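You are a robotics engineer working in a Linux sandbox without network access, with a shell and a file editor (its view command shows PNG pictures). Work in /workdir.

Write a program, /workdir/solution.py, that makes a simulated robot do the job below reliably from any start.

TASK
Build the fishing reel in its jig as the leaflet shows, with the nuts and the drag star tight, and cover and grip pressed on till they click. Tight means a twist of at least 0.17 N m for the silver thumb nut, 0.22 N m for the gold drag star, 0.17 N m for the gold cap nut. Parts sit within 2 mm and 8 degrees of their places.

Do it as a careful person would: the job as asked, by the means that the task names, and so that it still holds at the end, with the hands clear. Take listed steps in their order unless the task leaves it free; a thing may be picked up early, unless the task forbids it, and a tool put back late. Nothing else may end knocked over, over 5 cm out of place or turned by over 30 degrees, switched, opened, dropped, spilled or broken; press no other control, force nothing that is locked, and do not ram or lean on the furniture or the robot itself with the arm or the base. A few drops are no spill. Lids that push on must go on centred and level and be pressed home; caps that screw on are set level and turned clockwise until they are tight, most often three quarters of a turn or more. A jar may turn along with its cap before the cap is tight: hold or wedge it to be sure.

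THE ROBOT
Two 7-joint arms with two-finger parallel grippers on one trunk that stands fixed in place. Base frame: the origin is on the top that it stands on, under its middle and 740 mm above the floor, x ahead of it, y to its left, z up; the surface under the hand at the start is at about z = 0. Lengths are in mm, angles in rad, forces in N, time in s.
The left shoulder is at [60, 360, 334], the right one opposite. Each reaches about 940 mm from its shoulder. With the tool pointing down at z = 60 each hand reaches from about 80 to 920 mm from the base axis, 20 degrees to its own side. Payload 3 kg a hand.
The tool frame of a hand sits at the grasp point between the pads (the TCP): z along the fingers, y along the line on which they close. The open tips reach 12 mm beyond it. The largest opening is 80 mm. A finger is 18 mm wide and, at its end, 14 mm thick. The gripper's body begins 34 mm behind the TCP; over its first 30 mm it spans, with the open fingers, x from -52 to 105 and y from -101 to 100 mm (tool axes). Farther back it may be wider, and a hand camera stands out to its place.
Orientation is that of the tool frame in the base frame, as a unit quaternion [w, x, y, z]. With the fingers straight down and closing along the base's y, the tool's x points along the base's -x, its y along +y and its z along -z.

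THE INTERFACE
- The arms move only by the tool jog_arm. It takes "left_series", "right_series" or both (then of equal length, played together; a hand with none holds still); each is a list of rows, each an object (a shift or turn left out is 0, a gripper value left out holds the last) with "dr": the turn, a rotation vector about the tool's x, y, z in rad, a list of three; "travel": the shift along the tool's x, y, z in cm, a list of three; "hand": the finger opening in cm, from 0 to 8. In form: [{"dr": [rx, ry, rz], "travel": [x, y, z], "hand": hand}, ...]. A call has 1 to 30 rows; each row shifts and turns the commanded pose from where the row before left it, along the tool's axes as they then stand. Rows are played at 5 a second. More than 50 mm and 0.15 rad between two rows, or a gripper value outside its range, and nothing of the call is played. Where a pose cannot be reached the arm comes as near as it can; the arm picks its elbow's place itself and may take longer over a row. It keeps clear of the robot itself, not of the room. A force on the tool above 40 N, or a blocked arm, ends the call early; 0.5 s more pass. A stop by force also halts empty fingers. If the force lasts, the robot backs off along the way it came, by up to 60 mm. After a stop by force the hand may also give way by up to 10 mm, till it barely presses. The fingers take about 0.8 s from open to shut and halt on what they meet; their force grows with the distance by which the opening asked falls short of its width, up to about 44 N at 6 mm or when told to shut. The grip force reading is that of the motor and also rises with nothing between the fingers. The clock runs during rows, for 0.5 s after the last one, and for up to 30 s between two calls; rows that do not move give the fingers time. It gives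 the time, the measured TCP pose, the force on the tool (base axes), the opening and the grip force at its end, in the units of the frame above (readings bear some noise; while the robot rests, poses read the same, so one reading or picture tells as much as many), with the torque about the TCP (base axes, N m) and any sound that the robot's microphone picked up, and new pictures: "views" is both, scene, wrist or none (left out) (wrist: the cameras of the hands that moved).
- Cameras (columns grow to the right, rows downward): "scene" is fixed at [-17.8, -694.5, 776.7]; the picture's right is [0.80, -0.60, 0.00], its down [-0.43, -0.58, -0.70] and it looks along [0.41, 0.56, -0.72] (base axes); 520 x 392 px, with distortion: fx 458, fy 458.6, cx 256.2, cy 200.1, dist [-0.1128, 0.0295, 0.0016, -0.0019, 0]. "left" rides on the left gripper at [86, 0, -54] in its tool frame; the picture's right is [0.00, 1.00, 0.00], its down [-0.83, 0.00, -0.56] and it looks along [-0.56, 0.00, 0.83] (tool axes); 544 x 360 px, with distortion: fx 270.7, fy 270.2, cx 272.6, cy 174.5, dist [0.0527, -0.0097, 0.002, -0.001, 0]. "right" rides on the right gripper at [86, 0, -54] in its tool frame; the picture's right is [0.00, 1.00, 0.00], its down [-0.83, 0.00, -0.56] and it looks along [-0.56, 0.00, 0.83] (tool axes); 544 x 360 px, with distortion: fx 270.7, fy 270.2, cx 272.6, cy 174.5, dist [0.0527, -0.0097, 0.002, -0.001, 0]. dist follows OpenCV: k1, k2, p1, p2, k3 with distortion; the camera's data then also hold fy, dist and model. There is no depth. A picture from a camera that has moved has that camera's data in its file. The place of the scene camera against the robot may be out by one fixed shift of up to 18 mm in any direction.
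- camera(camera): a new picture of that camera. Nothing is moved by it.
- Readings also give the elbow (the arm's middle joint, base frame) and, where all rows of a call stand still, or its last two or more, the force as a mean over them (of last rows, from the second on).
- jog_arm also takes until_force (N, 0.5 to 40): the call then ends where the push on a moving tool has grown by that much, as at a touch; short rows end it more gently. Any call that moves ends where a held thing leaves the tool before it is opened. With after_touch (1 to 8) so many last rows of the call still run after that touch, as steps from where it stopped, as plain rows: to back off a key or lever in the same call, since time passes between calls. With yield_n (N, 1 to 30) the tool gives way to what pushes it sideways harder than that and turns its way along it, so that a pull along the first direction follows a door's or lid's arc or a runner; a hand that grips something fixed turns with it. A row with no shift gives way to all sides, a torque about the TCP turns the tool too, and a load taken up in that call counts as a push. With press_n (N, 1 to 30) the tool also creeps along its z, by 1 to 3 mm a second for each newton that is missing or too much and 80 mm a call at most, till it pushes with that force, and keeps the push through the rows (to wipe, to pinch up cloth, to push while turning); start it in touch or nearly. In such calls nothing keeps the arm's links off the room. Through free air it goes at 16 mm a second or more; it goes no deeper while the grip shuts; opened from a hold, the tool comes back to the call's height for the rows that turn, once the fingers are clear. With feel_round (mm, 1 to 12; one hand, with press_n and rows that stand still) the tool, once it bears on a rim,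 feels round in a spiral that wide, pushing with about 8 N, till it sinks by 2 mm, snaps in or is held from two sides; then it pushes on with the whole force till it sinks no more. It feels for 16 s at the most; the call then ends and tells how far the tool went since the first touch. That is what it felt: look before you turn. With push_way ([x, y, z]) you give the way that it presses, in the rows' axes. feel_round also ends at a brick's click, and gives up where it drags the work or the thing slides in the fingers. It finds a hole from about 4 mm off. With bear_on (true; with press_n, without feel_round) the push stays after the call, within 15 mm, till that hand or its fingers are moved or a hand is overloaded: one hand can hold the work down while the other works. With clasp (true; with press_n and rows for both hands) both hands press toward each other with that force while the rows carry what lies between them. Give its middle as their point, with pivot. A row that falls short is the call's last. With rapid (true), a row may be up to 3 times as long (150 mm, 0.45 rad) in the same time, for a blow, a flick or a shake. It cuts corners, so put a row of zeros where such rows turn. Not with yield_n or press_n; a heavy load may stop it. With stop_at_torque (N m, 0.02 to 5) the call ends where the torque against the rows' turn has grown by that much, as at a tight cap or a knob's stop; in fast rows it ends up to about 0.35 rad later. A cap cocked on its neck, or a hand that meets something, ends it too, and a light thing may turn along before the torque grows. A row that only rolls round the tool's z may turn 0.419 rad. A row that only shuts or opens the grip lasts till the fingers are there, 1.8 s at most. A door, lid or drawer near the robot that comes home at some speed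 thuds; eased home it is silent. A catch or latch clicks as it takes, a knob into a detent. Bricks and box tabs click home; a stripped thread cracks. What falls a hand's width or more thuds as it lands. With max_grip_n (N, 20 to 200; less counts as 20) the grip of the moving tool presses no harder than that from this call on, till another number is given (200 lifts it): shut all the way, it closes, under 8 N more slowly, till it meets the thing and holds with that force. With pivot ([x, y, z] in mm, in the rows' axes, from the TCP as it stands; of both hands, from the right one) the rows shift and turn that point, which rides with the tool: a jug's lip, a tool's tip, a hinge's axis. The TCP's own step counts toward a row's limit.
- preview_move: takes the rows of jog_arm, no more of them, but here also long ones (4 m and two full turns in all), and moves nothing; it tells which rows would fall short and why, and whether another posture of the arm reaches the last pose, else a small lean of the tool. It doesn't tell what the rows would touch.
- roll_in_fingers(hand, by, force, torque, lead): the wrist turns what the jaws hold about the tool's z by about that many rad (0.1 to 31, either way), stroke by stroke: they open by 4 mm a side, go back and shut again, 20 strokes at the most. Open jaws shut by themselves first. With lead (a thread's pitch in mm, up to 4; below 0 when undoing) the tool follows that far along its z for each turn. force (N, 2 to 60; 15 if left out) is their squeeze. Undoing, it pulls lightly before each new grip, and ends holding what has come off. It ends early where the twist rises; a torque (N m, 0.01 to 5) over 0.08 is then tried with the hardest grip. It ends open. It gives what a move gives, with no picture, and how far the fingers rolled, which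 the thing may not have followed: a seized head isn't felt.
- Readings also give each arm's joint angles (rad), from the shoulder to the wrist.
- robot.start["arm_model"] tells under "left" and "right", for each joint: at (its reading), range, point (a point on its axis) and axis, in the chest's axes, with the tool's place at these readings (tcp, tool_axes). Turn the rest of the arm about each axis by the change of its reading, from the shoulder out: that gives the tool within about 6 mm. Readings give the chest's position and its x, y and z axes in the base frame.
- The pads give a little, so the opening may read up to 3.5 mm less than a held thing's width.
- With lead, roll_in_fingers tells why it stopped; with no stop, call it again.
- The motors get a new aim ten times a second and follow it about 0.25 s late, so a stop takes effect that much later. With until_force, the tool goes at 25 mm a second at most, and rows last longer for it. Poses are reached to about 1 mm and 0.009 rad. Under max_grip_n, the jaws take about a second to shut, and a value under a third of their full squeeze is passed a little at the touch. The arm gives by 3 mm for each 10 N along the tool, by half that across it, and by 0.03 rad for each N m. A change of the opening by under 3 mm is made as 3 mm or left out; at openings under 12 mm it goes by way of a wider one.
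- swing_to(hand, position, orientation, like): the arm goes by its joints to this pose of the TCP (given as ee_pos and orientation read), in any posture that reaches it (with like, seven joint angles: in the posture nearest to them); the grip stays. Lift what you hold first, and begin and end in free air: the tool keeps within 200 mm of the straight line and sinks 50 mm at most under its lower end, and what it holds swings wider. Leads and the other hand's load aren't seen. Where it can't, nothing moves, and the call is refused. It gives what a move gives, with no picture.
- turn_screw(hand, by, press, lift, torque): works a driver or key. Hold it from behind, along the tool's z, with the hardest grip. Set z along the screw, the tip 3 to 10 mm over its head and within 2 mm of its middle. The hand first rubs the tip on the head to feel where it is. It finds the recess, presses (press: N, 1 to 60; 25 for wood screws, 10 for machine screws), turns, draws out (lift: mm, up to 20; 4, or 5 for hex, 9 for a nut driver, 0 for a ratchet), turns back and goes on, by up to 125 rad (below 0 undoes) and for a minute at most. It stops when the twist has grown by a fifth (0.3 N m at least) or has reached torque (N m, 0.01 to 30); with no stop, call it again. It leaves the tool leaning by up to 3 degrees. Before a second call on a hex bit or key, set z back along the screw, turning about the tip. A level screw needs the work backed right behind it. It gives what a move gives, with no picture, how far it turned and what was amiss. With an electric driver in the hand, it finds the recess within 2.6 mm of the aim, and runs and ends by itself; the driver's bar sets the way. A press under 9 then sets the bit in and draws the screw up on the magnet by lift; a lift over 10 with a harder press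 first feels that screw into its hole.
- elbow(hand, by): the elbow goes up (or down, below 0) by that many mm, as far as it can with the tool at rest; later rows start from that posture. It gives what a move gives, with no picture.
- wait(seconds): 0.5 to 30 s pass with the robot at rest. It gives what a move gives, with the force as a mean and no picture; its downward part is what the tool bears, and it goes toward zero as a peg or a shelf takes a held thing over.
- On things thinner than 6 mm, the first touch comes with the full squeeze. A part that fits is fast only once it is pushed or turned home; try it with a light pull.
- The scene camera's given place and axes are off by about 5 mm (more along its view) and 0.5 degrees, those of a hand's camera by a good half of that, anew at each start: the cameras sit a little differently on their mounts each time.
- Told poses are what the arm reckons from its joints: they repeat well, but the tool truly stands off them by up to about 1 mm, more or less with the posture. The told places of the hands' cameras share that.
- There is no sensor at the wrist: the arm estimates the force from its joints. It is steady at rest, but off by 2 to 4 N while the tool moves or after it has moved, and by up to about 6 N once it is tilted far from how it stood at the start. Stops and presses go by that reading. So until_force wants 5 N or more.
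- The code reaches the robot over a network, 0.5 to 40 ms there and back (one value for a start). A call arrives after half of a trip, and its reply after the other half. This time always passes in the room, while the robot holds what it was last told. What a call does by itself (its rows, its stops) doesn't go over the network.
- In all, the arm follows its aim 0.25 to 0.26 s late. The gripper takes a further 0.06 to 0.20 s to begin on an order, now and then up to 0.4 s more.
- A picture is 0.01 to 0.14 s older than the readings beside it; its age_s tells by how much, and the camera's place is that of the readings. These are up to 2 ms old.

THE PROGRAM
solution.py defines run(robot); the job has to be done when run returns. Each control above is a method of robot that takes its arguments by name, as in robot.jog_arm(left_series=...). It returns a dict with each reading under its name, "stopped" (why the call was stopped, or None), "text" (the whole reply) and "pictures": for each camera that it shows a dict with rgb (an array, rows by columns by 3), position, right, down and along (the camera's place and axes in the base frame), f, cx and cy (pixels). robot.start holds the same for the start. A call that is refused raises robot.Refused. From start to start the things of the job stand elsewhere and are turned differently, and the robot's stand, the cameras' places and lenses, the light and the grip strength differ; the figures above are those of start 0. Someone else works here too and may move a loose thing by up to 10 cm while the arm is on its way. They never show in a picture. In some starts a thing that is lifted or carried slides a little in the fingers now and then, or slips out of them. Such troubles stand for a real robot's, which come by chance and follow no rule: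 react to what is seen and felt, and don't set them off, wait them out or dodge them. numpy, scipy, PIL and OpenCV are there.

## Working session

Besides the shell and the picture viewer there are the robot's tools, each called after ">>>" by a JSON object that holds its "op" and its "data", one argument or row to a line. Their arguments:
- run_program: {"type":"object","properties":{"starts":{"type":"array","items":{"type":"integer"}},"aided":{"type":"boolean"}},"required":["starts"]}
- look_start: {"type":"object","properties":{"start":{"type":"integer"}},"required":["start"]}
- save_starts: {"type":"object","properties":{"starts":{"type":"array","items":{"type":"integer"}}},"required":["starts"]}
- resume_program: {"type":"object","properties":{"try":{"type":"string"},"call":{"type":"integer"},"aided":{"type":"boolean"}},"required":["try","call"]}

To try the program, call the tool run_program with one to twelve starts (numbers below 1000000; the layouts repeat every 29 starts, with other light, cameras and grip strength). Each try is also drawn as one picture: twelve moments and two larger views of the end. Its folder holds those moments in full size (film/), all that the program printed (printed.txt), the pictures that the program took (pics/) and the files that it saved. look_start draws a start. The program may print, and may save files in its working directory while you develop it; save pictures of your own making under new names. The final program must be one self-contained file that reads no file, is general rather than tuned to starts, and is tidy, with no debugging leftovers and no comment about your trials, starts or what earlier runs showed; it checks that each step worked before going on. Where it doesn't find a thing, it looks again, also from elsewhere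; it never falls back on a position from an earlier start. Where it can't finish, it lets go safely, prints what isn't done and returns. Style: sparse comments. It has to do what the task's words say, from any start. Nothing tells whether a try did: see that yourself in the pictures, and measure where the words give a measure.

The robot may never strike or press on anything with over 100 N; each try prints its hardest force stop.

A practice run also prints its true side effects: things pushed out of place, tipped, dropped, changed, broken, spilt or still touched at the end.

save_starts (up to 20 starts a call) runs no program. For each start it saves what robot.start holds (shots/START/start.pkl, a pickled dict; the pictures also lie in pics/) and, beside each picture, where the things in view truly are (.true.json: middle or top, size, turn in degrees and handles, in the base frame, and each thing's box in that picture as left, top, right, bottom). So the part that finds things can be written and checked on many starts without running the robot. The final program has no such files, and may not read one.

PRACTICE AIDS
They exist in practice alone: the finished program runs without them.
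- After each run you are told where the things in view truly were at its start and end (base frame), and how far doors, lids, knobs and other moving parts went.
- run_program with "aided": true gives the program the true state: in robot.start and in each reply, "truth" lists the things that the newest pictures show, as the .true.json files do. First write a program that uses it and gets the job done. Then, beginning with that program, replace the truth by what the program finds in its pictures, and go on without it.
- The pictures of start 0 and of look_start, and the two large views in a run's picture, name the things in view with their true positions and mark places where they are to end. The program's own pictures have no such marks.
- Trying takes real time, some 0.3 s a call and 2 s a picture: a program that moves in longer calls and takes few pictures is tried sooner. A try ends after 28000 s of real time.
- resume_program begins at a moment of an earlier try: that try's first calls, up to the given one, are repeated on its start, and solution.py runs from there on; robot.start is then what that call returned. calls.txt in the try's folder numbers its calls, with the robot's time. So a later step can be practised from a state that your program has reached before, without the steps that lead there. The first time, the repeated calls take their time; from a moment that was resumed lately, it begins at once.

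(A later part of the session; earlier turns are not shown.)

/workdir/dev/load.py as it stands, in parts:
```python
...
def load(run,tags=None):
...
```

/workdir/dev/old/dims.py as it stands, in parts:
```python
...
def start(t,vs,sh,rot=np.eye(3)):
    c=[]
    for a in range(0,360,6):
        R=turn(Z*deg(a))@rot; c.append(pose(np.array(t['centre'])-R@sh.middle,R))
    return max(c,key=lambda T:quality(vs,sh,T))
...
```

```bash
cd /workdir/dev; cat work.py devlib.py devrun.py exp.py show.py fake.py load.py; ls ../runs
```

```text
class Job:
    def __init__(self, robot):
        self.room, readings = Room(), dict(robot.start)
        self.arms = [Arm(robot, readings, hand, self.room) for hand in ("left", "right")]
        self.arms[0].other, self.arms[1].other = self.arms[::-1]
        self.bench, self.planner = Bench(self.arms, self.room), Planner(self.arms, self.room)

    def host(self, step):
        return next(t for t in (self.room.jig, *self.room.built) if t.kind == step.host)

    def seat(self, step):
        host = self.host(step).pose
        at = apply(host, np.array([*step.at, (step.entry - host[2, 3])]))
        return pose([*at[:2], step.seat]) @ spin(yaw_of(host))

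    def choose(self, part, step):
        """A plan that puts the part in its place, or else one that sets it down more handily."""
        screw = step.finish == "screw"
        goals = self.seat(step) @ twins(part.kind, 36 if screw else None)
        direct = self.planner.plan(part, goals, step.lean, step.drop, step.entry - step.seat + 20, STROKE * screw, 9 + 3 * part.moves)
        if direct:
            return direct, True
        for down in downs_of(part):
            aside = self.planner.plan(part, self.planner.rest_goals(part, down), drop=3)
            if aside:
                return aside, False
        raise Trouble(f"the {part.kind} cannot be taken hold of")

    def pick(self, part, plan, earlier):
        arm, planned = plan.arm, part.pose
        arm.grip(plan.gap)
        views = self.bench.stereo(arm, shifted(plan.pick, Z * HOVER), plan.pick_joints, part.middle, [part])
        if self.bench.shown(part, views[-1:])[0] < 0.1:
            raise Trouble(f"the {part.kind} was moved")
        self.bench.review(views, part)
        self.bench.shown(part, earlier + views)
        settle(part, earlier + views, self.room, [0.8] * len(earlier) + [0.08] * len(views))
        tool = part.pose @ inv(planned) @ plan.pick
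        log("pick", part.kind, "shift", part.middle - apply(planned, part.shape.middle), "tilt", np.degrees(tilt_of(part.pose)), "q", quality(part, views), [sharpness(part.shape, part.pose, [v]) for v in earlier + views])
        for view in views:
            note(view, "pick", [part])
        arm.move(shifted(tool, Z * 30), shifted(tool, Z * 12), until_force=12)
        reply = arm.jog(tool, step=3, until_force=8)
        if arm.tool[2, 3] - tool[2, 3] > 2.5:
            raise Trouble(f"something is in the way at the {part.kind}")
        arm.grip(0)
        log("  gap", arm.gap, plan.width, arm.read("finger_force"), (inv(tool) @ arm.tool)[:3, 3], arm.read("contact_force"), reply["stopped"])
        if not -3 < arm.gap - plan.width < 2:
            raise Trouble(f"the {part.kind} is not held as it should be")
        self.room.parts.remove(part)
        held = inv(arm.tool) @ part.pose
        arm.load, arm.load_gap = part, arm.gap
        arm.load_pose = shifted(held, Y * ((inv(plan.pick) @ planned)[1, 3] - held[1, 3]))
        arm.load_seen = self.in_hand(arm, arm.look(), arm.load_pose)
        arm.move(shifted(arm.aim, Z * HOVER), step=12)

    def in_hand(self, arm, view, guess):
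        """Where the picture shows the held part, in the tool's frame."""
        shape = arm.load.shape
        view.screen([])
        found = climb(lambda p: total(shape, view.tool @ p, [view]), guess[None], inv(guess)[:3, 3], (2, 0, 4, 0, 0.1, 0), 10)[0]
        fits = [refine(shape, view.tool @ p, [view], (0.5, 0.3, 2, 0.003, 0.05, 0.003), slack=0.01, axes=view.tool) for p in (guess, found)]
        marks = [sharpness(shape, fit, [view]) + 0.5 * quality(Thing(arm.load.kind, fit), [view])[0] for fit in fits]
        fit = inv(view.tool) @ fits[int(marks[1] > marks[0] + 0.03)]
        log("  in hand", [[(inv(view.tool) @ f @ inv(guess))[:3, 3], np.degrees(rotvec((inv(view.tool) @ f @ inv(guess))[:3, :3]))[1]] for f in fits], marks, "gap", arm.gap)
        note(view, "held", [Thing(arm.load.kind, view.tool @ fit)])
        return fit

    def has_slid(self, arm, view):
        seen = self.in_hand(arm, view, arm.load_seen)
        before, now = (view.project(apply(view.tool @ p, arm.load.shape.corners)) for p in (arm.load_seen, seen))
        log("   px", np.linalg.norm(now - before, axis=1).mean())
        if np.linalg.norm(now - before, axis=1).mean() < 120:
            return False
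        arm.load_pose, arm.load_seen = seen @ inv(arm.load_seen) @ arm.load_pose, seen
        return True

    def lowest_hover(self, arm, tool, q, rise):
        tools = shifted(tool, (rise + np.arange(0, 130, 8.0))[:, None] * Z)
        joints, slack = arm.chain.solve(tools, q, rounds=20)
        ok = (arm.free_room(joints, arm.other.home) > 12) & (slack > 0.03)
        best = ok.argmax() if ok.any() else (slack > 0.03).sum() - 1
        return tools[best], joints[best]

    def set_down(self, arm):
        goal, q = self.planner.put_down(arm)
        hover, q = self.lowest_hover(arm, goal @ inv(arm.load_pose), q, 25)
        arm.other.park()
        arm.travel(q, hover)
        self.has_slid(arm, arm.look())
        tool = goal @ inv(arm.load_pose)
        arm.move(pose([*tool[:2, 3], hover[2, 3]], tool[:3, :3]), shifted(tool, Z * 10), until_force=12)
        arm.jog(shifted(tool, -Z * 2), step=2, until_force=6)
        part = self.let_go(arm, hover)
        part.pose, part.moves = goal, part.moves + 1
        self.room.parts.append(part)

    def let_go(self, arm, hover):
        part, arm.load = arm.load, None
        arm.grip(max(arm.load_gap + 7, 13))
        arm.jog(shifted(arm.aim, Z * max(10, hover[2, 3] - arm.aim[2, 3])), step=12, until_force=15)
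        return part

    def mount(self, arm, plan, step, twin):
        part, host = arm.load, self.host(step)
        depth = step.entry - step.seat
        hover, q = self.lowest_hover(arm, self.seat(step) @ twin @ inv(arm.load_pose), plan.place_joints, depth + 25)
        views = self.bench.stereo(arm, hover, q, self.seat(step)[:3, 3] + Z * depth, [host])
        self.has_slid(arm, views[-1])
        for view in views:
            view.screen([*(t for t in self.room.built if t.middle[2] > host.pose[2, 3] and t is not host), Thing(part.kind, view.tool @ arm.load_pose)])
        before = host.pose
        host.pose = refine(host.shape, host.pose, views, (1, 1, 0.5, 0.001, 0.001, 0.01), (3, 2, 1.5, 1.5), 0.08)
        log("  host", host.kind, host.pose[:3, 3] - before[:3, 3], np.degrees(rotvec(host.pose[:3, :3] @ before[:3, :3].T)), [sharpness(host.shape, host.pose, [v]) for v in views])
        for view in views:
            note(view, "host", [host])
        for _ in range(3):
            tool = self.seat(step) @ twin @ inv(arm.load_pose)
            arm.move(pose([*tool[:2, 3], max(arm.aim[2, 3], tool[2, 3] + depth + 6)], tool[:3, :3]), shifted(tool, Z * (depth + 6)), step=5, until_force=10)
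            if not self.has_slid(arm, arm.look()):
                break
        checkpoint(self, "entry", plan=plan, twin=twin, tool=tool, hover=hover)
        self.insert(arm, plan, step, tool, hover, twin)

    def lower(self, arm, height, pace=2.0):
        """Go straight down; False if the part bears on something before."""
        for _ in range(12):
            reply = arm.jog(shifted(arm.aim, Z * (height - arm.aim[2, 3])), step=pace, until_force=8)
            level = arm.tool[2, 3]
            log("   lower", level - height, arm.read("contact_force"), (reply["stopped"] or "")[:60], heard(reply))
            if level < height + 1:
                return True
            arm.jog(shifted(arm.aim, Z * (level - 2.5 - arm.aim[2, 3])), step=1.25)
            if arm.tool[2, 3] > level - 1:
                break
        return False

    def feel(self, arm, centre):
        """Bear lightly on the rim and circle outward until the part sinks."""
        level = arm.tool[2, 3]
        angles = np.sqrt(np.arange(20, 1000, 14.0))
        spiral = centre + np.c_[np.cos(angles), np.sin(angles)] * angles[:, None] * 0.1
        for i, arc in enumerate(np.array_split(spiral, len(spiral) // 3)):
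            arm.jog(*pose(np.c_[arc, np.full(len(arc), level - 2.2)], arm.aim[:3, :3]))
            if arm.tool[2, 3] < level - 1.1:
                log("   felt", i, arm.tool[:2, 3] - centre, arm.read("contact_force"))
                arm.jog(pose([*arm.tool[:2, 3], level - 2.2], arm.aim[:3, :3]))
                return True
        log("   felt nothing")
        return False

    def stroke(self, arm, axis, start, begin, end, sink):
        """Take hold at one angle and turn clockwise toward the other; returns the angle reached, if the twist stopped it."""
        def at(angle):
            return shifted(axis @ spin(-angle) @ inv(axis) @ start, -Z * sink * max(0, angle - begin) / (end - begin))

        def arc(a, b):
            return [at(angle) for angle in np.linspace(a, b, 2 + int(abs(a - b) / 0.13))[1:]]

        arm.grip(arm.gap + 7)
        arm.aim = arm.tool
        arm.move(*arc(self.angle, begin - 0.07), at(begin))
        arm.grip(0, FIRM)
        reply = arm.jog(*arc(begin, end), stop_at_torque=0.28)
        self.angle = begin + wrap(yaw_of(at(begin) @ inv(arm.tool)) - (end - begin) / 2) + (end - begin) / 2
        return bool(reply["stopped"])

    def screw(self, arm, step, tool, stroke, period, pitch):
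        axis, start = self.seat(step), shifted(tool, Z * (arm.tool[2, 3] - tool[2, 3]))
        arm.load, self.angle, total, quick = None, 0.0, 0.0, 0
        while total < 12 * 2 * np.pi and quick < 3:
            begin = self.angle % period if period else 0.0
            stopped = self.stroke(arm, axis, start, begin, stroke, 0.3 + pitch * (stroke - begin) / 2 / np.pi)
            turned = self.angle - begin
            total, quick = total + turned, (quick + 1) * (stopped and turned < 0.22)
            start = shifted(start, -Z * min(pitch * turned / 2 / np.pi, start[2, 3] - tool[2, 3]))
            arm.look()
            log("   stroke", np.degrees(begin), np.degrees(turned), stopped, total / 2 / np.pi, arm.gap, arm.read("contact_force"), arm.tool[2, 3] - tool[2, 3], yaws(step.kind, arm))

    def press(self, arm, step, gap):
        """Push the part home with the fingertips."""
        top = self.seat(step)[:3, 3] + Z * shape_of(step.kind).high[2]
        tips = np.vstack(finger_clouds(gap)[:2]) @ arm.aim[:3, :3].T
        tool = pose(top - tips[tips[:, 2] < tips[:, 2].min() + 1.5].mean(0), arm.aim[:3, :3])
        arm.grip(gap)
        arm.move(pose([*tool[:2, 3], arm.aim[2, 3]], tool[:3, :3]), until_force=10)
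        arm.jog(tool, step=3, until_force=7)
        for i in range(20):
            reply = arm.jog(shifted(arm.aim, -Z))
            log("   press", arm.tool[:3, 3] - tool[:3, 3], arm.read("contact_force"), heard(reply), reply["stopped"])
            if reply["stopped"] or arm.read("contact_force")[2] > 31:
                break
        arm.jog(shifted(arm.aim, Z * 45), step=10)

    def insert(self, arm, plan, step, tool, hover, twin):
        release = tool[2, 3] + (max(plan.drop, 3) if not step.finish else 0)
        for _ in range(4):
            if self.lower(arm, release, 2) or arm.tool[2, 3] < tool[2, 3] + max(4, step.entry - step.seat - 1.5) or not self.feel(arm, tool[:2, 3]):
                break
        log("  inserted", arm.tool[:3, 3] - tool[:3, 3], "drop", plan.drop, yaws(step.kind, arm))
        if arm.tool[2, 3] > max(release + 3, tool[2, 3] + step.entry - step.seat - 1.5):
            raise Trouble(f"the {step.kind} does not go in")
        place, part = arm.tool @ arm.load_pose, arm.load
        checkpoint(self, "in", plan=plan, twin=twin, tool=tool, hover=hover)
        if step.finish == "screw":
            self.screw(arm, step, self.seat(step) @ twin @ plan.hold, deg(144 if step.kind == "star" else 76), deg(72) * (step.kind == "star"), 1.0)
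            arm.load = part
        self.let_go(arm, hover)
        if step.finish == "click":
            self.press(arm, step, 24 * (step.kind == "cover"))
        self.check(arm, part, step, place)

    def check(self, arm, part, step, place):
        part.pose = pose(self.seat(step)[:3, 3]) @ spin(yaw_of(place) if place[2, 2] > 0 else yaw_of(self.seat(step)))
        self.room.built.append(part)
        views = []
        for slope in (50, 35):
            views += self.bench.scout.look_at(part.middle, 160, views, slope, [arm], [part])
        self.bench.shown(part, views)
        places = shifted(part.pose, np.arange(-3, step.entry - step.seat + 8)[:, None] * Z)
        scores = gain(part.shape, places, views)
        fit = refine(part.shape, places[scores.argmax()], views, (1, 1, 2, 0.02, 0.02, 0.05))
        log("  check", fit[:3, 3] - part.pose[:3, 3], np.degrees(rotvec(fit[:3, :3] @ part.pose[:3, :3].T)), quality(part, views), sharpness(part.shape, fit, views), "best", scores.argmax() - 3, truth(part.kind, self.room.jig.pose))
        for view in views:
            note(view, "check", [part])

    def recover(self):
        for arm in self.arms:
            if arm.load and arm.gap < arm.load_gap - 2:
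                self.bench.missing.append(arm.load.kind)
                arm.load = None
                arm.grip(30)
                arm.jog(shifted(arm.aim, Z * 40), until_force=15)
                self.bench.search(arm.tool[:3, 3])
            elif arm.load:
                raise Trouble("still held")
            elif not arm.parked:
                arm.grip(max(arm.gap + 7, 13))
                arm.jog(shifted(arm.aim, Z * 40), step=12, until_force=15)

    def install(self, step):
        for attempt in range(6):
            try:
                if step.kind not in [p.kind for p in self.room.parts]:
                    self.bench.search()
                part = next((p for p in self.room.parts if p.kind == step.kind), None)
                if not part:
                    break
                views = self.bench.inspect(part)
                for view in views:
                    note(view, "inspect", [part])
                t0 = time.process_time()
                plan, direct = self.choose(part, step)
                log("plan", part.kind, part.middle, np.degrees(tilt_of(part.pose)), direct, plan.cost, plan.arm.hand, "drop", plan.drop, "hold", plan.hold[:3, 3], "lean", np.degrees(np.arcsin(plan.hold[2, 0])), "cpu", time.process_time() - t0)
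                twin = inv(self.seat(step)) @ plan.goal
                part.pose = plan.pick @ inv(plan.hold)
                self.pick(part, plan, views)
                if direct:
                    return self.mount(plan.arm, plan, step, twin)
                self.set_down(plan.arm)
            except Trouble as trouble:
                log("TROUBLE", trouble)
                self.recover()
        raise Trouble(f"the {step.kind} is not in place")
import pickle, time, traceback, glob, os, sys
np.set_printoptions(suppress=True, precision=2, legacy='1.25', linewidth=200)
NAMES={'brass spool bush':'bush','green braid spool':'spool','reel foot':'foot','frame pillar':'pillar','reel head plate':'head plate','steel pinion':'pinion','brass main gear':'gear','black drag washer':'black washer','steel drag washer':'steel washer','flanged drag sleeve':'sleeve','crank arm':'crank','silver thumb nut':'nut','black gear cover':'cover','gold drag star':'star','gold cap nut':'cap','black crank grip':'grip'}
DEV=dict(n=0,step=0,shots=[],t0=time.time(),calls=0,time=0)
def _fmt(a):
    if isinstance(a,(float,np.floating)): return f'{a:.2f}'
    if isinstance(a,(list,tuple)): return '('+' '.join(map(_fmt,a))+')'
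    if isinstance(a,np.ndarray): return _fmt(a.tolist())
    return str(a)
def log(*a): open('log.txt','a').write(' '.join(map(_fmt,a))+'\n')
def truth(kind,jig): return [(t['centre']-jig[:3,3],t['size']) for t in DEV['last'].get('truth') or [] if NAMES.get(t['name'])==kind and np.linalg.norm((t['centre']-jig[:3,3])[:2])<70]
def heard(reply): return {k:v for k,v in reply.items() if not k.startswith(('left','right','chest','stopped','time_s','text','pictures','truth'))} or ''
def yaws(kind,arm): return [(t['centre'],t['yaw'],t['tilt']) for t in DEV.get('truth') or [] if NAMES.get(t['name'])==kind and np.linalg.norm((t['centre']-arm.tool[:3,3]))<60]
_call=Arm.call
def _c(self,name,**kw):
    try: r=_call(self,name,**kw)
    except Trouble as e:
        open('trace.txt','a').write(f"  refused {self.hand} {name} {_fmt(kw.get('position',''))} like {_fmt(kw.get('like',''))} from {_fmt(self.joints)} {e}\n"); raise
    DEV['calls']+=1; DEV['last']=r; DEV['truth']=r.get('truth') or DEV.get('truth')
    if name!='camera':
        o={k:(len(v) if k.endswith('series') else _fmt(v)) for k,v in kw.items() if k not in('hand','orientation')}
        open('trace.txt','a').write(f"{DEV['calls']} {r.get('time_s')} {self.hand} {name} {o} -> {_fmt(self.tool[:3,3])} q {_fmt(self.joints)} F {_fmt(self.read('contact_force'))} gap {self.gap} {heard(r)} {(r['stopped'] or '')[:110]}\n")
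    if r.get('stopped') and ('limit' in r['stopped'] or 'block' in r['stopped']): log('!! FORCE',DEV['calls'],self.hand,name,r['stopped'][:120])
    return r
Arm.call=_c
_look=Arm.look
def _rec(self):
    v=_look(self); p=dict(DEV['last']['pictures'][self.hand]); v.raw=p['rgb']; v.n=DEV['n']; DEV['n']+=1
    DEV['shots'].append(dict(p,n=v.n,hand=self.hand,tool=v.tool,gap=v.gap,mount=self.mount.copy(),white=self.white,bare=np.packbits(v.bare),truth=DEV['last'].get('truth'),notes=[],load=self.load and (self.load.kind,self.load_pose))); v.rec=DEV['shots'][-1]
    return v
Arm.look=_rec
def note(view,tag,things): view.rec['notes'].append((tag,[(t.kind,t.pose.copy()) for t in things]))
def flush():
    if DEV['shots']: pickle.dump(DEV['shots'],open(f"shots_{DEV['step']:02d}_{DEV['shots'][0]['n']:03d}.pkl",'wb')); DEV['shots']=[]
def checkpoint(job,tag,**kw):
    rd=job.arms[0].readings; room=job.room; T=lambda ts:[(t.kind,t.pose,t.moves) for t in ts]
    if 'plan' in kw: kw['plan']=tuple(kw['plan']._replace(arm=kw['plan'].arm.hand))
    st=dict(tag=tag,step=DEV['step'],calls=DEV['calls'],n=DEV['n'],rd={k:v for k,v in rd.items() if k!='pictures'},jig=room.jig.pose,leaflet=room.leaflet.pose,boards=T(room.boards),parts=T(room.parts),built=T(room.built),mat=room.mat,missing=job.bench.missing,
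            arms=[(a.mount,a.white,a.aim,a.load and a.load.kind,a.load_pose,a.load_seen,a.load_gap) for a in job.arms],kw=kw)
    pickle.dump(st,open(f"state_{DEV['calls']:04d}.pkl",'wb')); log('== call',DEV['calls'],tag,DEV['step'],'t',rd['time_s'],'real',time.time()-DEV['t0'])
def restore(robot):
    key=lambda r:(round(r['time_s'],1),tuple(np.round(r['left_joint angles'],2)),tuple(np.round(r['right_joint angles'],2)))
    S=[pickle.load(open(f,'rb')) for f in sorted(glob.glob('/workdir/runs/*/state_*.pkl'),key=os.path.getmtime)[::-1][:1500]]
    if 'time_s' in robot.start: st=min(S,key=lambda s:abs(s['rd']['time_s']-robot.start['time_s'])/50+sum(np.abs(np.array(s['rd'][k])-robot.start[k]).sum() for k in ('left_joint angles','right_joint angles') if k in robot.start))
    else: st=min(S,key=lambda s:abs(s['calls']-RESUME_CALL))
    class R:
        Refused=robot.Refused; start=dict({**st['rd'],**{k:v for k,v in robot.start.items() if k!='pictures'}},pictures={h:dict(rgb=np.full((360,544,3),99,np.uint8)) for h in('left','right')})
        def __getattr__(s,k): return getattr(robot,k)
    job=Job(R()); room=job.room
    def U(ts):
        out=[Thing(k,p) for k,p,_ in ts]
        for t,x in zip(out,ts): t.moves=x[2]
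        return out
    room.jig,room.leaflet,room.boards,room.parts,room.built,room.mat=Thing('jig',st['jig']),Thing('leaflet',st['leaflet']),U(st['boards']),U(st['parts']),U(st['built']),st['mat']; job.bench.missing=st['missing']
    for a,(m,w,aim,k,lp,*x) in zip(job.arms,st['arms']): a.mount,a.white,a.aim,a.load,a.load_pose,a.load_seen,a.load_gap=m,w,aim,k and Thing(k,a.tool@lp),lp,*(x or (lp,20))
    if 'plan' in st['kw']: p=Plan(*st['kw']['plan']); st['kw']['plan']=p._replace(arm=job.arms[p.arm=='right'])
    DEV.update(step=st['step'],calls=st['calls'],n=st['n']); log('resumed',st['tag'],st['step'],st['calls'],st['rd']['time_s'],robot.start.get('time_s'))
    return job,st
def teller(arm,tool,kind):
    def tell(tag,r,look=False):
        T=''
        if look:
            v=arm.look(); T=[(t['centre'],t['yaw'],t['tilt']) for t in DEV['last']['truth'] if NAMES.get(t['name'])==kind and np.linalg.norm((t['centre']-arm.tool[:3,3]))<60]
        log(tag,(r['stopped'] or '')[:100],'off',arm.tool[:3,3]-tool[:3,3],'roll',np.degrees(rotvec(tool[:3,:3].T@arm.tool[:3,:3])),'F',arm.read('contact_force'),'T',arm.read('torque'),'gap',arm.gap,heard(r),T)
    return tell
LAST=6
def run(robot):
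    try:
        if robot.start.get('time_s',1)>0:
            job,st=restore(robot)
            if st['tag']=='entry':
                k=st['kw']; job.insert(k['plan'].arm,k['plan'],STEPS[st['step']],k['tool'],k['hover'],k['twin']); flush(); DEV['step']+=1
        else:
            job=Job(robot); job.bench.learn(); flush()
            log('mat',job.room.mat,'jig',job.room.jig.pose[:2,3],'missing',job.bench.missing)
        while DEV['step']<LAST:
            job.arms[0].call('wait',seconds=0.5); checkpoint(job,'step'); job.install(STEPS[DEV['step']]); flush(); DEV['step']+=1
        for a in job.arms: a.park()
    except Exception: log(traceback.format_exc())
    flush(); print('end at step',DEV['step'])
def run(robot):
    try:
        job,st=restore(robot); k=st['kw']
        if st['tag']=='entry': job.insert(k['plan'].arm,k['plan'],STEPS[st['step']],k['tool'],k['hover'],k['twin']); flush(); DEV['step']+=1
        while DEV['step']<19:
            job.arms[0].call('wait',seconds=0.5); checkpoint(job,'step'); job.install(STEPS[DEV['step']]); flush(); DEV['step']+=1
        job.arms[0].call('wait',seconds=0.5); checkpoint(job,'step')
    except Exception: log(traceback.format_exc())
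    flush()
# usage: show.py run n1 n2 ... [crop]  -> /tmp/m.png ; without numbers lists the shots
exec(open('/workdir/dev/load.py').read())
np.set_printoptions(suppress=True,legacy='1.25',precision=1,linewidth=200)
def shots(run): return {s['n']:s for f in sorted(glob.glob(f'/workdir/runs/{run}/shots_*.pkl')) for s in pickle.load(open(f,'rb'))}
def view_of(s):
    v=View(s,s['hand'],s['tool'],s['gap'],s['mount'],s['white']); v.s=s; v.bare=np.unpackbits(s['bare']).reshape(360,544); v.free=v.bare.copy(); return v
if __name__=='__main__' and sys.argv[0].endswith('show.py'):
    S=shots(sys.argv[1]); a=sys.argv[2:]; crop='crop' in a; raw='raw' in a; ns=[int(x) for x in a if x.isdigit()]
    if not ns:
        for n,s in S.items():
            if s['notes'] or 'all' in a: print(n,s['hand'],s['tool'][:3,3],[(t,[k for k,_ in th]) for t,th in s['notes']])
    ims=[]
    for n in ns:
        s=S[n]; v=view_of(s); T=[Thing(k,p) for _,th in s['notes'] for k,p in th]
        if crop and T:
            c=v.project(T[0].middle); r=int(np.clip(1.3*T[0].shape.radius*270/np.linalg.norm(T[0].middle-v.eye),35,130)); sc=max(2,round(240/r))
            im=draw(v,[] if raw else T,sc=sc); x,y=np.clip(c,r,v.size-r).astype(int); im=cv2.resize(im[(y-r)*sc:(y+r)*sc,(x-r)*sc:(x+r)*sc],(480,480),interpolation=cv2.INTER_AREA)
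        else: im=draw(v,[] if raw else T)
        im=np.ascontiguousarray(im); cv2.putText(im,f"{n} {' '.join(t for t,_ in s['notes'])}",(4,16),0,0.5,(255,255,0),1); ims.append(im)
    if ims:
        h=max(i.shape[0] for i in ims); w=max(i.shape[1] for i in ims); ims=[np.pad(i,((0,h-i.shape[0]),(0,w-i.shape[1]),(0,0))) for i in ims]; c=min(3,len(ims)) if len(ims)!=4 else 2
        ims+=[0*ims[0]]*(-len(ims)%c); cv2.imwrite('/tmp/m.png',np.vstack([np.hstack(ims[i:i+c]) for i in range(0,len(ims),c)])[...,::-1])
def state(run,call=None):
    f=sorted(glob.glob(f'/workdir/runs/{run}/state_*.pkl')); st=pickle.load(open(f[-1] if call is None else f'/workdir/runs/{run}/state_{call:04d}.pkl','rb'))
    rd=dict(st['rd'],pictures={h:dict(rgb=np.full((360,544,3),99,np.uint8)) for h in('left','right')}); room=Room(); arms=[Arm(None,rd,h,room) for h in('left','right')]; arms[0].other,arms[1].other=arms[::-1]
    U=lambda ts:[Thing(k,p) for k,p,*_ in ts]
    room.jig,room.leaflet,room.boards,room.parts,room.built,room.mat=Thing('jig',st['jig']),Thing('leaflet',st['leaflet']),U(st['boards']),U(st['parts']),U(st['built']),st['mat']
    return room,arms,st
# dev: kinematic stand-in for the robot, for dry runs
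import pickle,glob,json
class Fake:
    class Refused(Exception): pass
    def __init__(s,k):
        s.start=pickle.load(open(f'/workdir/shots/{k}/start.pkl','rb')); s.r=dict(s.start); s.n=0
        s.ch={h:Chain(s.start['arm_model'][h],np.array(s.start['chest position']),s.start['chest axes']) for h in('left','right')}
        s.truth=[t for f in glob.glob(f'/workdir/shots/{k}/pics/*.true.json') for t in json.load(open(f))['things']]+[dict(name='reel tail plate',centre=[285,0,60])]
        s.r['stopped']=None
    def set(s,h,q):
        T=s.ch[h].forward(q)[0][0]; s.n+=1
        s.r.update({h+'_joint angles':list(q),h+'_ee_pos':list(T[:3,3]),h+'_orientation':Rotation.from_matrix(T[:3,:3]).as_quat(scalar_first=True)}); return dict(s.r)
    def swing_to(s,hand,position,orientation,like): return s.set(hand,np.array(like))
    def jog_arm(s,**kw):
        for h in('left','right'):
            q=np.array(s.r[h+'_joint angles']); T=s.ch[h].forward(q)[0][0]
            for r in kw.get(h+'_series',[]):
                T=T@pose(np.array(r.get('travel',[0,0,0]))*10,turn(r.get('dr',[0,0,0])))
                if 'hand' in r: s.r[h+'_finger_gap']=r['hand']*10
                q=s.ch[h].solve(T,q,rounds=8)[0][0]
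            s.set(h,q)
        return dict(s.r)
    def camera(s,camera): return dict(s.r,truth=s.truth)
# dev: build Views from recorded shots
import pickle,sys,time,glob,os,json
for f in 'geo shape parts steps view hand kin room arm match find scout plan'.split(): exec(open(f'/workdir/dev/{f}.py').read())
sys.path.insert(0,'/workdir/dev'); from mos import mosaic
NAMES={'brass spool bush':'bush','green braid spool':'spool','reel foot':'foot','frame pillar':'pillar','reel head plate':'head plate','steel pinion':'pinion','brass main gear':'gear','black drag washer':'black washer','steel drag washer':'steel washer','flanged drag sleeve':'sleeve','crank arm':'crank','silver thumb nut':'nut','black gear cover':'cover','gold drag star':'star','gold cap nut':'cap','black crank grip':'grip'}
RUNS=['010_start8','010_start14']+[f'011_start{k}' for k in (0,4,5,8,9,11,12,16,17,18)]
def load(run,tags=None):
    k=int(run.split('start')[1]); S=pickle.load(open(f'/workdir/runs/{run}/shots.pkl','rb')); st=pickle.load(open(f'/workdir/shots/{k}/start.pkl','rb'))
    ch={h:Chain(st['arm_model'][h],np.array(st['chest position']),st['chest axes']) for h in('left','right')}
    M={h:np.eye(4) for h in ch}; V=[]
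    for n,s in enumerate(S):
        if tags and s['tag'] not in tags: continue
        h=s['cam']; v=View(s,h,s['tools'][h],s['gaps'][h],M[h],white_of(st['pictures'][h])); v.s=s; v.tag=s['tag']; v.n=n
        for c in finger_clouds(v.gap): v.cover(v.bare,apply(v.tool,c),4)
        for g in ch:
            _,b,r=link_balls(ch[g],ch[g].solve(s['tools'][g],swivel=0.)[0])
            for p,q in list(zip(b[0],r))[:15]: v.cover(v.bare,p+q*OUTLOOKS[::5],4)
        V.append(v)
    return V,M
def draw(v,things,im=None,sc=1,col=(255,0,255)):
    if im is None: im=cv2.resize(v.s['rgb'],None,fx=sc,fy=sc,interpolation=cv2.INTER_CUBIC)
    for t in things:
        i=t.shape.seen_edges(apply(inv(t.pose),v.eye))[0]; P=apply(t.pose,t.shape.point[i]); P=P[apply(inv(v.frame),P)[:,2]>5]
        for x,y in np.round((v.project(P)+.5)*sc-.5).astype(int):
            if 0<=x<im.shape[1] and 0<=y<im.shape[0]: im[y,x]=col
    return im
def scene(run,tags):
    V,M=load(run,tags); c=pickle.load(open(f'/workdir/runs/{run}/cal.pkl','rb'))
    for h in M: M[h][:]=c['M'][h]
    room=Room(); st=pickle.load(open(f'/workdir/shots/{run.split("start")[1]}/start.pkl','rb')); room.arms=[Arm(None,st,h,room) for h in('left','right')]; room.arms[0].other,room.arms[1].other=room.arms[::-1]; room.jig=Thing('jig',c['jig']); room.leaflet=Thing('leaflet',c['lf']); room.boards=[Thing(k,p) for k,p in zip(('left board','right board'),c['B'])]
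    y=c['jig'][1,3]; room.mat=np.array([[0,y-600],[700,y+600]])
    for v in V:
        for a,b in (((700,-900),(700,y+600)),((-200,y+600),(700,y+600)),((-200,y-600),(700,y-600))):
            for p,q in zip(np.linspace(a,b,12)[:-1],np.linspace(a,b,12)[1:]):
                o=np.array([0,-400,0.]) if a[1]==y-600 and b[1]==a[1] else Z*280
                v.cover(v.bare,np.array([[*p,0],[*q,0],[*p,0]+o,[*q,0]+o]),1)
    return V,room
def truth_of(V): return list({(t['name'],tuple(t['centre'])):t for v in V for t in v.s['truth'] or [] if t['name'] in NAMES}.values())
002_start1
003_start1
004_start2
006_start2
007_start0
007_start2
008_start14
008_start8
009_start14
009_start8
010_start14
010_start8
011_start0
011_start11
011_start12
011_start16
011_start17
011_start18
011_start4
011_start5
011_start8
011_start9
012_start0
012_start2
013_start0
014_start0
014_start2
014_start4
014_start8
015_start2
016_start2
017_start2
018_start2
019_start2
020_start2
021_start2
022_start2
023_start2
024_start2
025_start2
```

```bash
cd /workdir/runs/025_start2; ls; grep -n "stroke\|TROUBLE\|==" log.txt | cut -c1-230 | tail -30; tail -22 trace.txt | cut -c1-250
```

```text
calls.txt
film
film.png
log.txt
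pics
printed.txt
shots_14_228.pkl
shots_15_243.pkl
solution.py
state_1576.pkl
state_1621.pkl
state_1623.pkl
state_1645.pkl
state_1675.pkl
state_1677.pkl
trace.txt
2:== call 1576 step 14 t 2202.40 real 1304.96
18:== call 1621 entry 14 t 2297.30 real 1461.71
21:== call 1623 in 14 t 2301.00 real 1479.12
33:== call 1645 step 15 t 2328.50 real 1572.58
43:== call 1675 entry 15 t 2373.10 real 1615.94
46:== call 1677 in 15 t 2376.20 real 1628.00
47:   stroke 0.00 143.95 False 0.40 50.30 (-1.70 0.30 1.90) 7.50 (((258.00 3.00 150.00) 119.00 0))
48:   stroke 71.95 72.00 False 0.60 50.30 (-0.40 -1.80 2.40) 8.90 (((261.00 3.00 150.00) 47.00 0))
49:   stroke 71.95 72.00 False 0.80 50.30 (-0.20 -3.40 1.40) 8.60 (((261.00 1.00 150.00) -24.00 0))
50:   stroke 71.95 71.91 False 1.00 50.30 (2.80 0.00 2.00) 8.90 (((259.00 0.00 149.00) -96.00 0))
51:   stroke 71.87 72.41 False 1.20 50.30 (3.80 -1.00 3.30) 8.80 (((257.00 1.00 149.00) -169.00 0))
52:   stroke 0.28 143.75 False 1.60 50.30 (-0.10 1.00 0.50) 7.20 (((261.00 3.00 149.00) 47.00 0))
53:   stroke 0.03 144.25 False 2.00 50.30 (3.00 0.10 -0.90) 7.10 (((259.00 -1.00 148.00) -97.00 0))
54:   stroke 0.28 144.49 False 2.40 50.30 (4.00 1.60 -0.80) 6.40 (((258.00 3.00 148.00) 119.00 0))
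55:   stroke 0.76 143.19 False 2.80 50.30 (-0.10 -3.70 0.80) 6.50 (((261.00 1.00 147.00) -24.00 0))
56:   stroke 71.95 72.00 False 3.00 50.30 (1.90 -3.20 -0.40) 7.20 (((259.00 0.00 147.00) -96.00 0))
57:   stroke 71.95 72.16 False 3.20 50.30 (0.20 -5.60 2.30) 5.90 (((257.00 2.00 147.00) -167.00 0))
58:   stroke 0.11 144.00 False 3.60 50.30 (5.40 -3.20 -0.20) 5.40 (((261.00 3.00 146.00) 49.00 0))
59:   stroke 0.11 143.68 False 4.00 50.30 (6.70 -2.80 -0.50) 6.20 (((259.00 0.00 146.00) -94.00 0))
60:   stroke 71.79 72.32 False 4.20 50.30 (5.20 3.00 -0.50) 6.20 (((257.00 1.00 145.00) -167.00 0))
61:   stroke 0.11 143.84 False 4.60 50.00 (7.70 2.50 -1.00) 4.30 (((259.00 1.00 145.00) 55.00 1))
62:TROUBLE the right arm did not get through: out of reach
1730 2486.9 right jog_arm {'right_series': 1, 'max_grip_n': '200'} -> (265.30 -0.40 155.40) q (-0.35 -0.42 1.50 2.64 0.72 0.67 0.96) F (-0.30 -4.20 0.60) gap 50.3  
1731 2489.4 right jog_arm {'right_series': 10, 'stop_at_torque': '0.28'} -> (257.90 -3.90 155.40) q (-0.35 -0.70 1.53 2.62 1.01 0.86 2.04) F (0.20 -5.60 2.30) gap 50.3  
1733 2491.7 right jog_arm {'right_series': 1, 'max_grip_n': '20'} -> (257.90 -4.30 155.20) q (-0.35 -0.70 1.52 2.62 1.01 0.86 2.04) F (-0.70 -0.50 -0.80) gap 57.4  
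1734 2496.4 right jog_arm {'right_series': 21} -> (263.00 8.40 155.50) q (-0.24 -0.17 1.35 2.65 0.33 0.56 -0.01) F (-0.60 -0.60 -1.10) gap 57.4  
1735 2497.9 right jog_arm {'right_series': 1, 'max_grip_n': '200'} -> (263.80 8.00 155.50) q (-0.24 -0.17 1.35 2.65 0.33 0.56 -0.02) F (3.30 -0.80 -0.90) gap 50.3  
1736 2503.2 right jog_arm {'right_series': 20, 'stop_at_torque': '0.28'} -> (258.10 -5.30 154.90) q (-0.35 -0.70 1.52 2.62 1.01 0.86 2.04) F (5.40 -3.20 -0.20) gap 50.3  
1738 2504.5 right jog_arm {'right_series': 1, 'max_grip_n': '20'} -> (258.10 -5.40 154.80) q (-0.35 -0.70 1.52 2.63 1.01 0.85 2.04) F (1.00 0.00 -0.70) gap 57.4  
1739 2509.2 right jog_arm {'right_series': 21} -> (262.00 8.70 156.20) q (-0.23 -0.17 1.34 2.65 0.33 0.56 -0.02) F (-0.20 -0.60 -1.40) gap 57.4  
1740 2510.7 right jog_arm {'right_series': 1, 'max_grip_n': '200'} -> (263.10 8.40 156.50) q (-0.23 -0.16 1.34 2.64 0.33 0.57 -0.01) F (2.00 -3.20 0.00) gap 50.3  
1741 2516.8 right jog_arm {'right_series': 20, 'stop_at_torque': '0.28'} -> (257.90 -4.70 155.70) q (-0.35 -0.70 1.52 2.62 1.00 0.86 2.04) F (6.70 -2.80 -0.50) gap 50.3  
1743 2518.6 right jog_arm {'right_series': 1, 'max_grip_n': '20'} -> (258.10 -4.80 155.60) q (-0.35 -0.70 1.52 2.62 1.00 0.86 2.04) F (-0.30 -0.70 -0.50) gap 57.4  
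1744 2521.5 right jog_arm {'right_series': 12} -> (263.40 0.40 155.90) q (-0.34 -0.41 1.49 2.63 0.71 0.67 0.96) F (-0.50 -1.20 -0.90) gap 57.4  
1745 2522.9 right jog_arm {'right_series': 1, 'max_grip_n': '200'} -> (263.30 0.50 155.80) q (-0.34 -0.41 1.49 2.63 0.71 0.67 0.96) F (-0.90 -1.00 -0.60) gap 50.3  
1746 2526.6 right jog_arm {'right_series': 10, 'stop_at_torque': '0.28'} -> (258.10 -3.10 155.70) q (-0.35 -0.69 1.52 2.62 1.00 0.85 2.04) F (5.20 3.00 -0.50) gap 50.3  
1748 2528.4 right jog_arm {'right_series': 1, 'max_grip_n': '20'} -> (258.50 -2.80 155.50) q (-0.36 -0.69 1.53 2.62 1.00 0.86 2.04) F (-0.40 -0.80 -1.70) gap 57.4  
1749 2533.1 right jog_arm {'right_series': 21} -> (261.20 6.30 154.00) q (-0.23 -0.17 1.34 2.65 0.33 0.55 -0.01) F (-1.40 -1.20 -1.40) gap 57.4  
1750 2534.5 right jog_arm {'right_series': 1, 'max_grip_n': '200'} -> (261.40 6.20 154.10) q (-0.23 -0.17 1.34 2.66 0.33 0.55 -0.01) F (2.30 -0.50 -1.20) gap 50.3  
1751 2539.0 right jog_arm {'right_series': 20, 'stop_at_torque': '0.28'} -> (257.20 -5.00 153.80) q (-0.35 -0.69 1.53 2.63 1.00 0.84 2.04) F (7.70 2.50 -1.00) gap 50.0  
1753 2540.8 right jog_arm {'right_series': 1, 'max_grip_n': '20'} -> (258.10 -4.60 153.60) q (-0.35 -0.68 1.53 2.62 1.00 0.85 2.04) F (-0.70 -0.70 -0.10) gap 57.0  
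1754 2543.7 right jog_arm {'right_series': 12} -> (261.80 -1.60 155.00) q (-0.33 -0.40 1.48 2.64 0.69 0.67 0.96) F (-0.30 -1.10 1.30) gap 57.0  
1755 2544.6 right jog_arm {'right_series': 1, 'max_grip_n': '20'} -> (261.80 -1.60 155.00) q (-0.33 -0.40 1.48 2.64 0.69 0.67 0.96) F (-0.40 -1.00 1.30) gap 64.0  
1756 2546.8 right jog_arm {'right_series': 4, 'until_force': '15'} -> (262.20 -2.20 195.50) q (-0.16 -0.50 1.27 2.62 0.69 0.82 0.96) F (0.20 -1.30 -1.10) gap 64.0  
```

```bash
cd /workdir; python3 - <<'E'
import pickle,json,glob
st=pickle.load(open('shots/2/start.pkl','rb'))
print(st['arm_model']['left']['range'])
for f in glob.glob('shots/2/pics/*scene*.true.json'):
    j=json.load(open(f))
    for t in j['things']: print({k:v for k,v in t.items() if k!='box'})
    print({k:v for k,v in j.items() if k!='things'})
E
tail -30 runs/025_start2/printed.txt | cut -c1-400
```

```text
[[-2.86234, 2.86234], [-1.72788, 1.72788], [-2.86234, 2.86234], [0.10472, 3.03687], [-2.86234, 2.86234], [-0.57596, 3.12414], [-3.64774, 2.07694]]
{'name': 'brass spool bush', 'centre': [233.0, 311.0, 8.0], 'size': [22.0, 22.0, 16.0], 'yaw': -142.0, 'tilt': 0, 'foot_top_z': [0.0, 16.0]}
{'name': 'green braid spool', 'centre': [503.0, 306.0, 46.0], 'size': [71.0, 71.0, 92.0], 'yaw': -27.0, 'tilt': 9, 'foot_top_z': [-7.0, 100.0]}
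{'name': 'reel foot', 'centre': [352.0, 301.0, 23.0], 'size': [92.0, 26.0, 64.0], 'yaw': 59.0, 'tilt': 90, 'foot_top_z': [10.0, 36.0]}
{'name': 'frame pillar', 'centre': [290.0, 242.0, 42.0], 'size': [13.0, 13.0, 64.0], 'yaw': -89.0, 'tilt': 0, 'foot_top_z': [10.0, 74.0]}
{'name': 'frame pillar', 'centre': [291.0, 187.0, 42.0], 'size': [13.0, 13.0, 64.0], 'yaw': -89.0, 'tilt': 0, 'foot_top_z': [10.0, 74.0]}
{'name': 'reel head plate', 'centre': [409.0, 152.0, 48.0], 'size': [104.0, 104.0, 75.0], 'yaw': -89.0, 'tilt': 0, 'foot_top_z': [10.0, 85.0]}
{'name': 'steel pinion', 'centre': [146.0, -110.0, 6.0], 'size': [14.0, 14.0, 12.0], 'yaw': 53.0, 'tilt': 0, 'foot_top_z': [0.0, 12.0]}
{'name': 'brass main gear', 'centre': [510.0, -441.0, 5.0], 'size': [34.0, 34.0, 10.0], 'yaw': 46.0, 'tilt': 0, 'foot_top_z': [0.0, 10.0]}
{'name': 'black drag washer', 'centre': [350.0, -140.0, 19.0], 'size': [30.0, 30.0, 3.0], 'yaw': -90.0, 'tilt': 0, 'foot_top_z': [18.0, 21.0]}
{'name': 'steel drag washer', 'centre': [350.0, -210.0, 20.0], 'size': [30.0, 30.0, 3.0], 'yaw': -90.0, 'tilt': 0, 'foot_top_z': [18.0, 21.0]}
{'name': 'black drag washer', 'centre': [350.0, -280.0, 19.0], 'size': [30.0, 30.0, 3.0], 'yaw': -90.0, 'tilt': 0, 'foot_top_z': [18.0, 21.0]}
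{'name': 'flanged drag sleeve', 'centre': [185.0, -312.0, 9.0], 'size': [30.0, 30.0, 17.0], 'yaw': 101.0, 'tilt': 0, 'foot_top_z': [0.0, 17.0]}
{'name': 'crank arm', 'centre': [433.0, -104.0, 25.0], 'size': [18.0, 95.0, 30.0], 'yaw': -133.0, 'tilt': 0, 'foot_top_z': [10.0, 40.0]}
{'name': 'silver thumb nut', 'centre': [220.0, 126.0, 7.0], 'size': [25.0, 25.0, 14.0], 'yaw': -68.0, 'tilt': 0, 'foot_top_z': [0.0, 14.0]}
{'name': 'silver thumb nut', 'centre': [332.0, 407.0, 17.0], 'size': [25.0, 25.0, 14.0], 'yaw': 109.0, 'tilt': 0, 'foot_top_z': [10.0, 24.0]}
{'name': 'black gear cover', 'centre': [426.0, -5.0, 13.0], 'size': [43.0, 58.0, 25.0], 'yaw': -144.0, 'tilt': 0, 'foot_top_z': [0.0, 25.0]}
{'time_s': 0.0}
```

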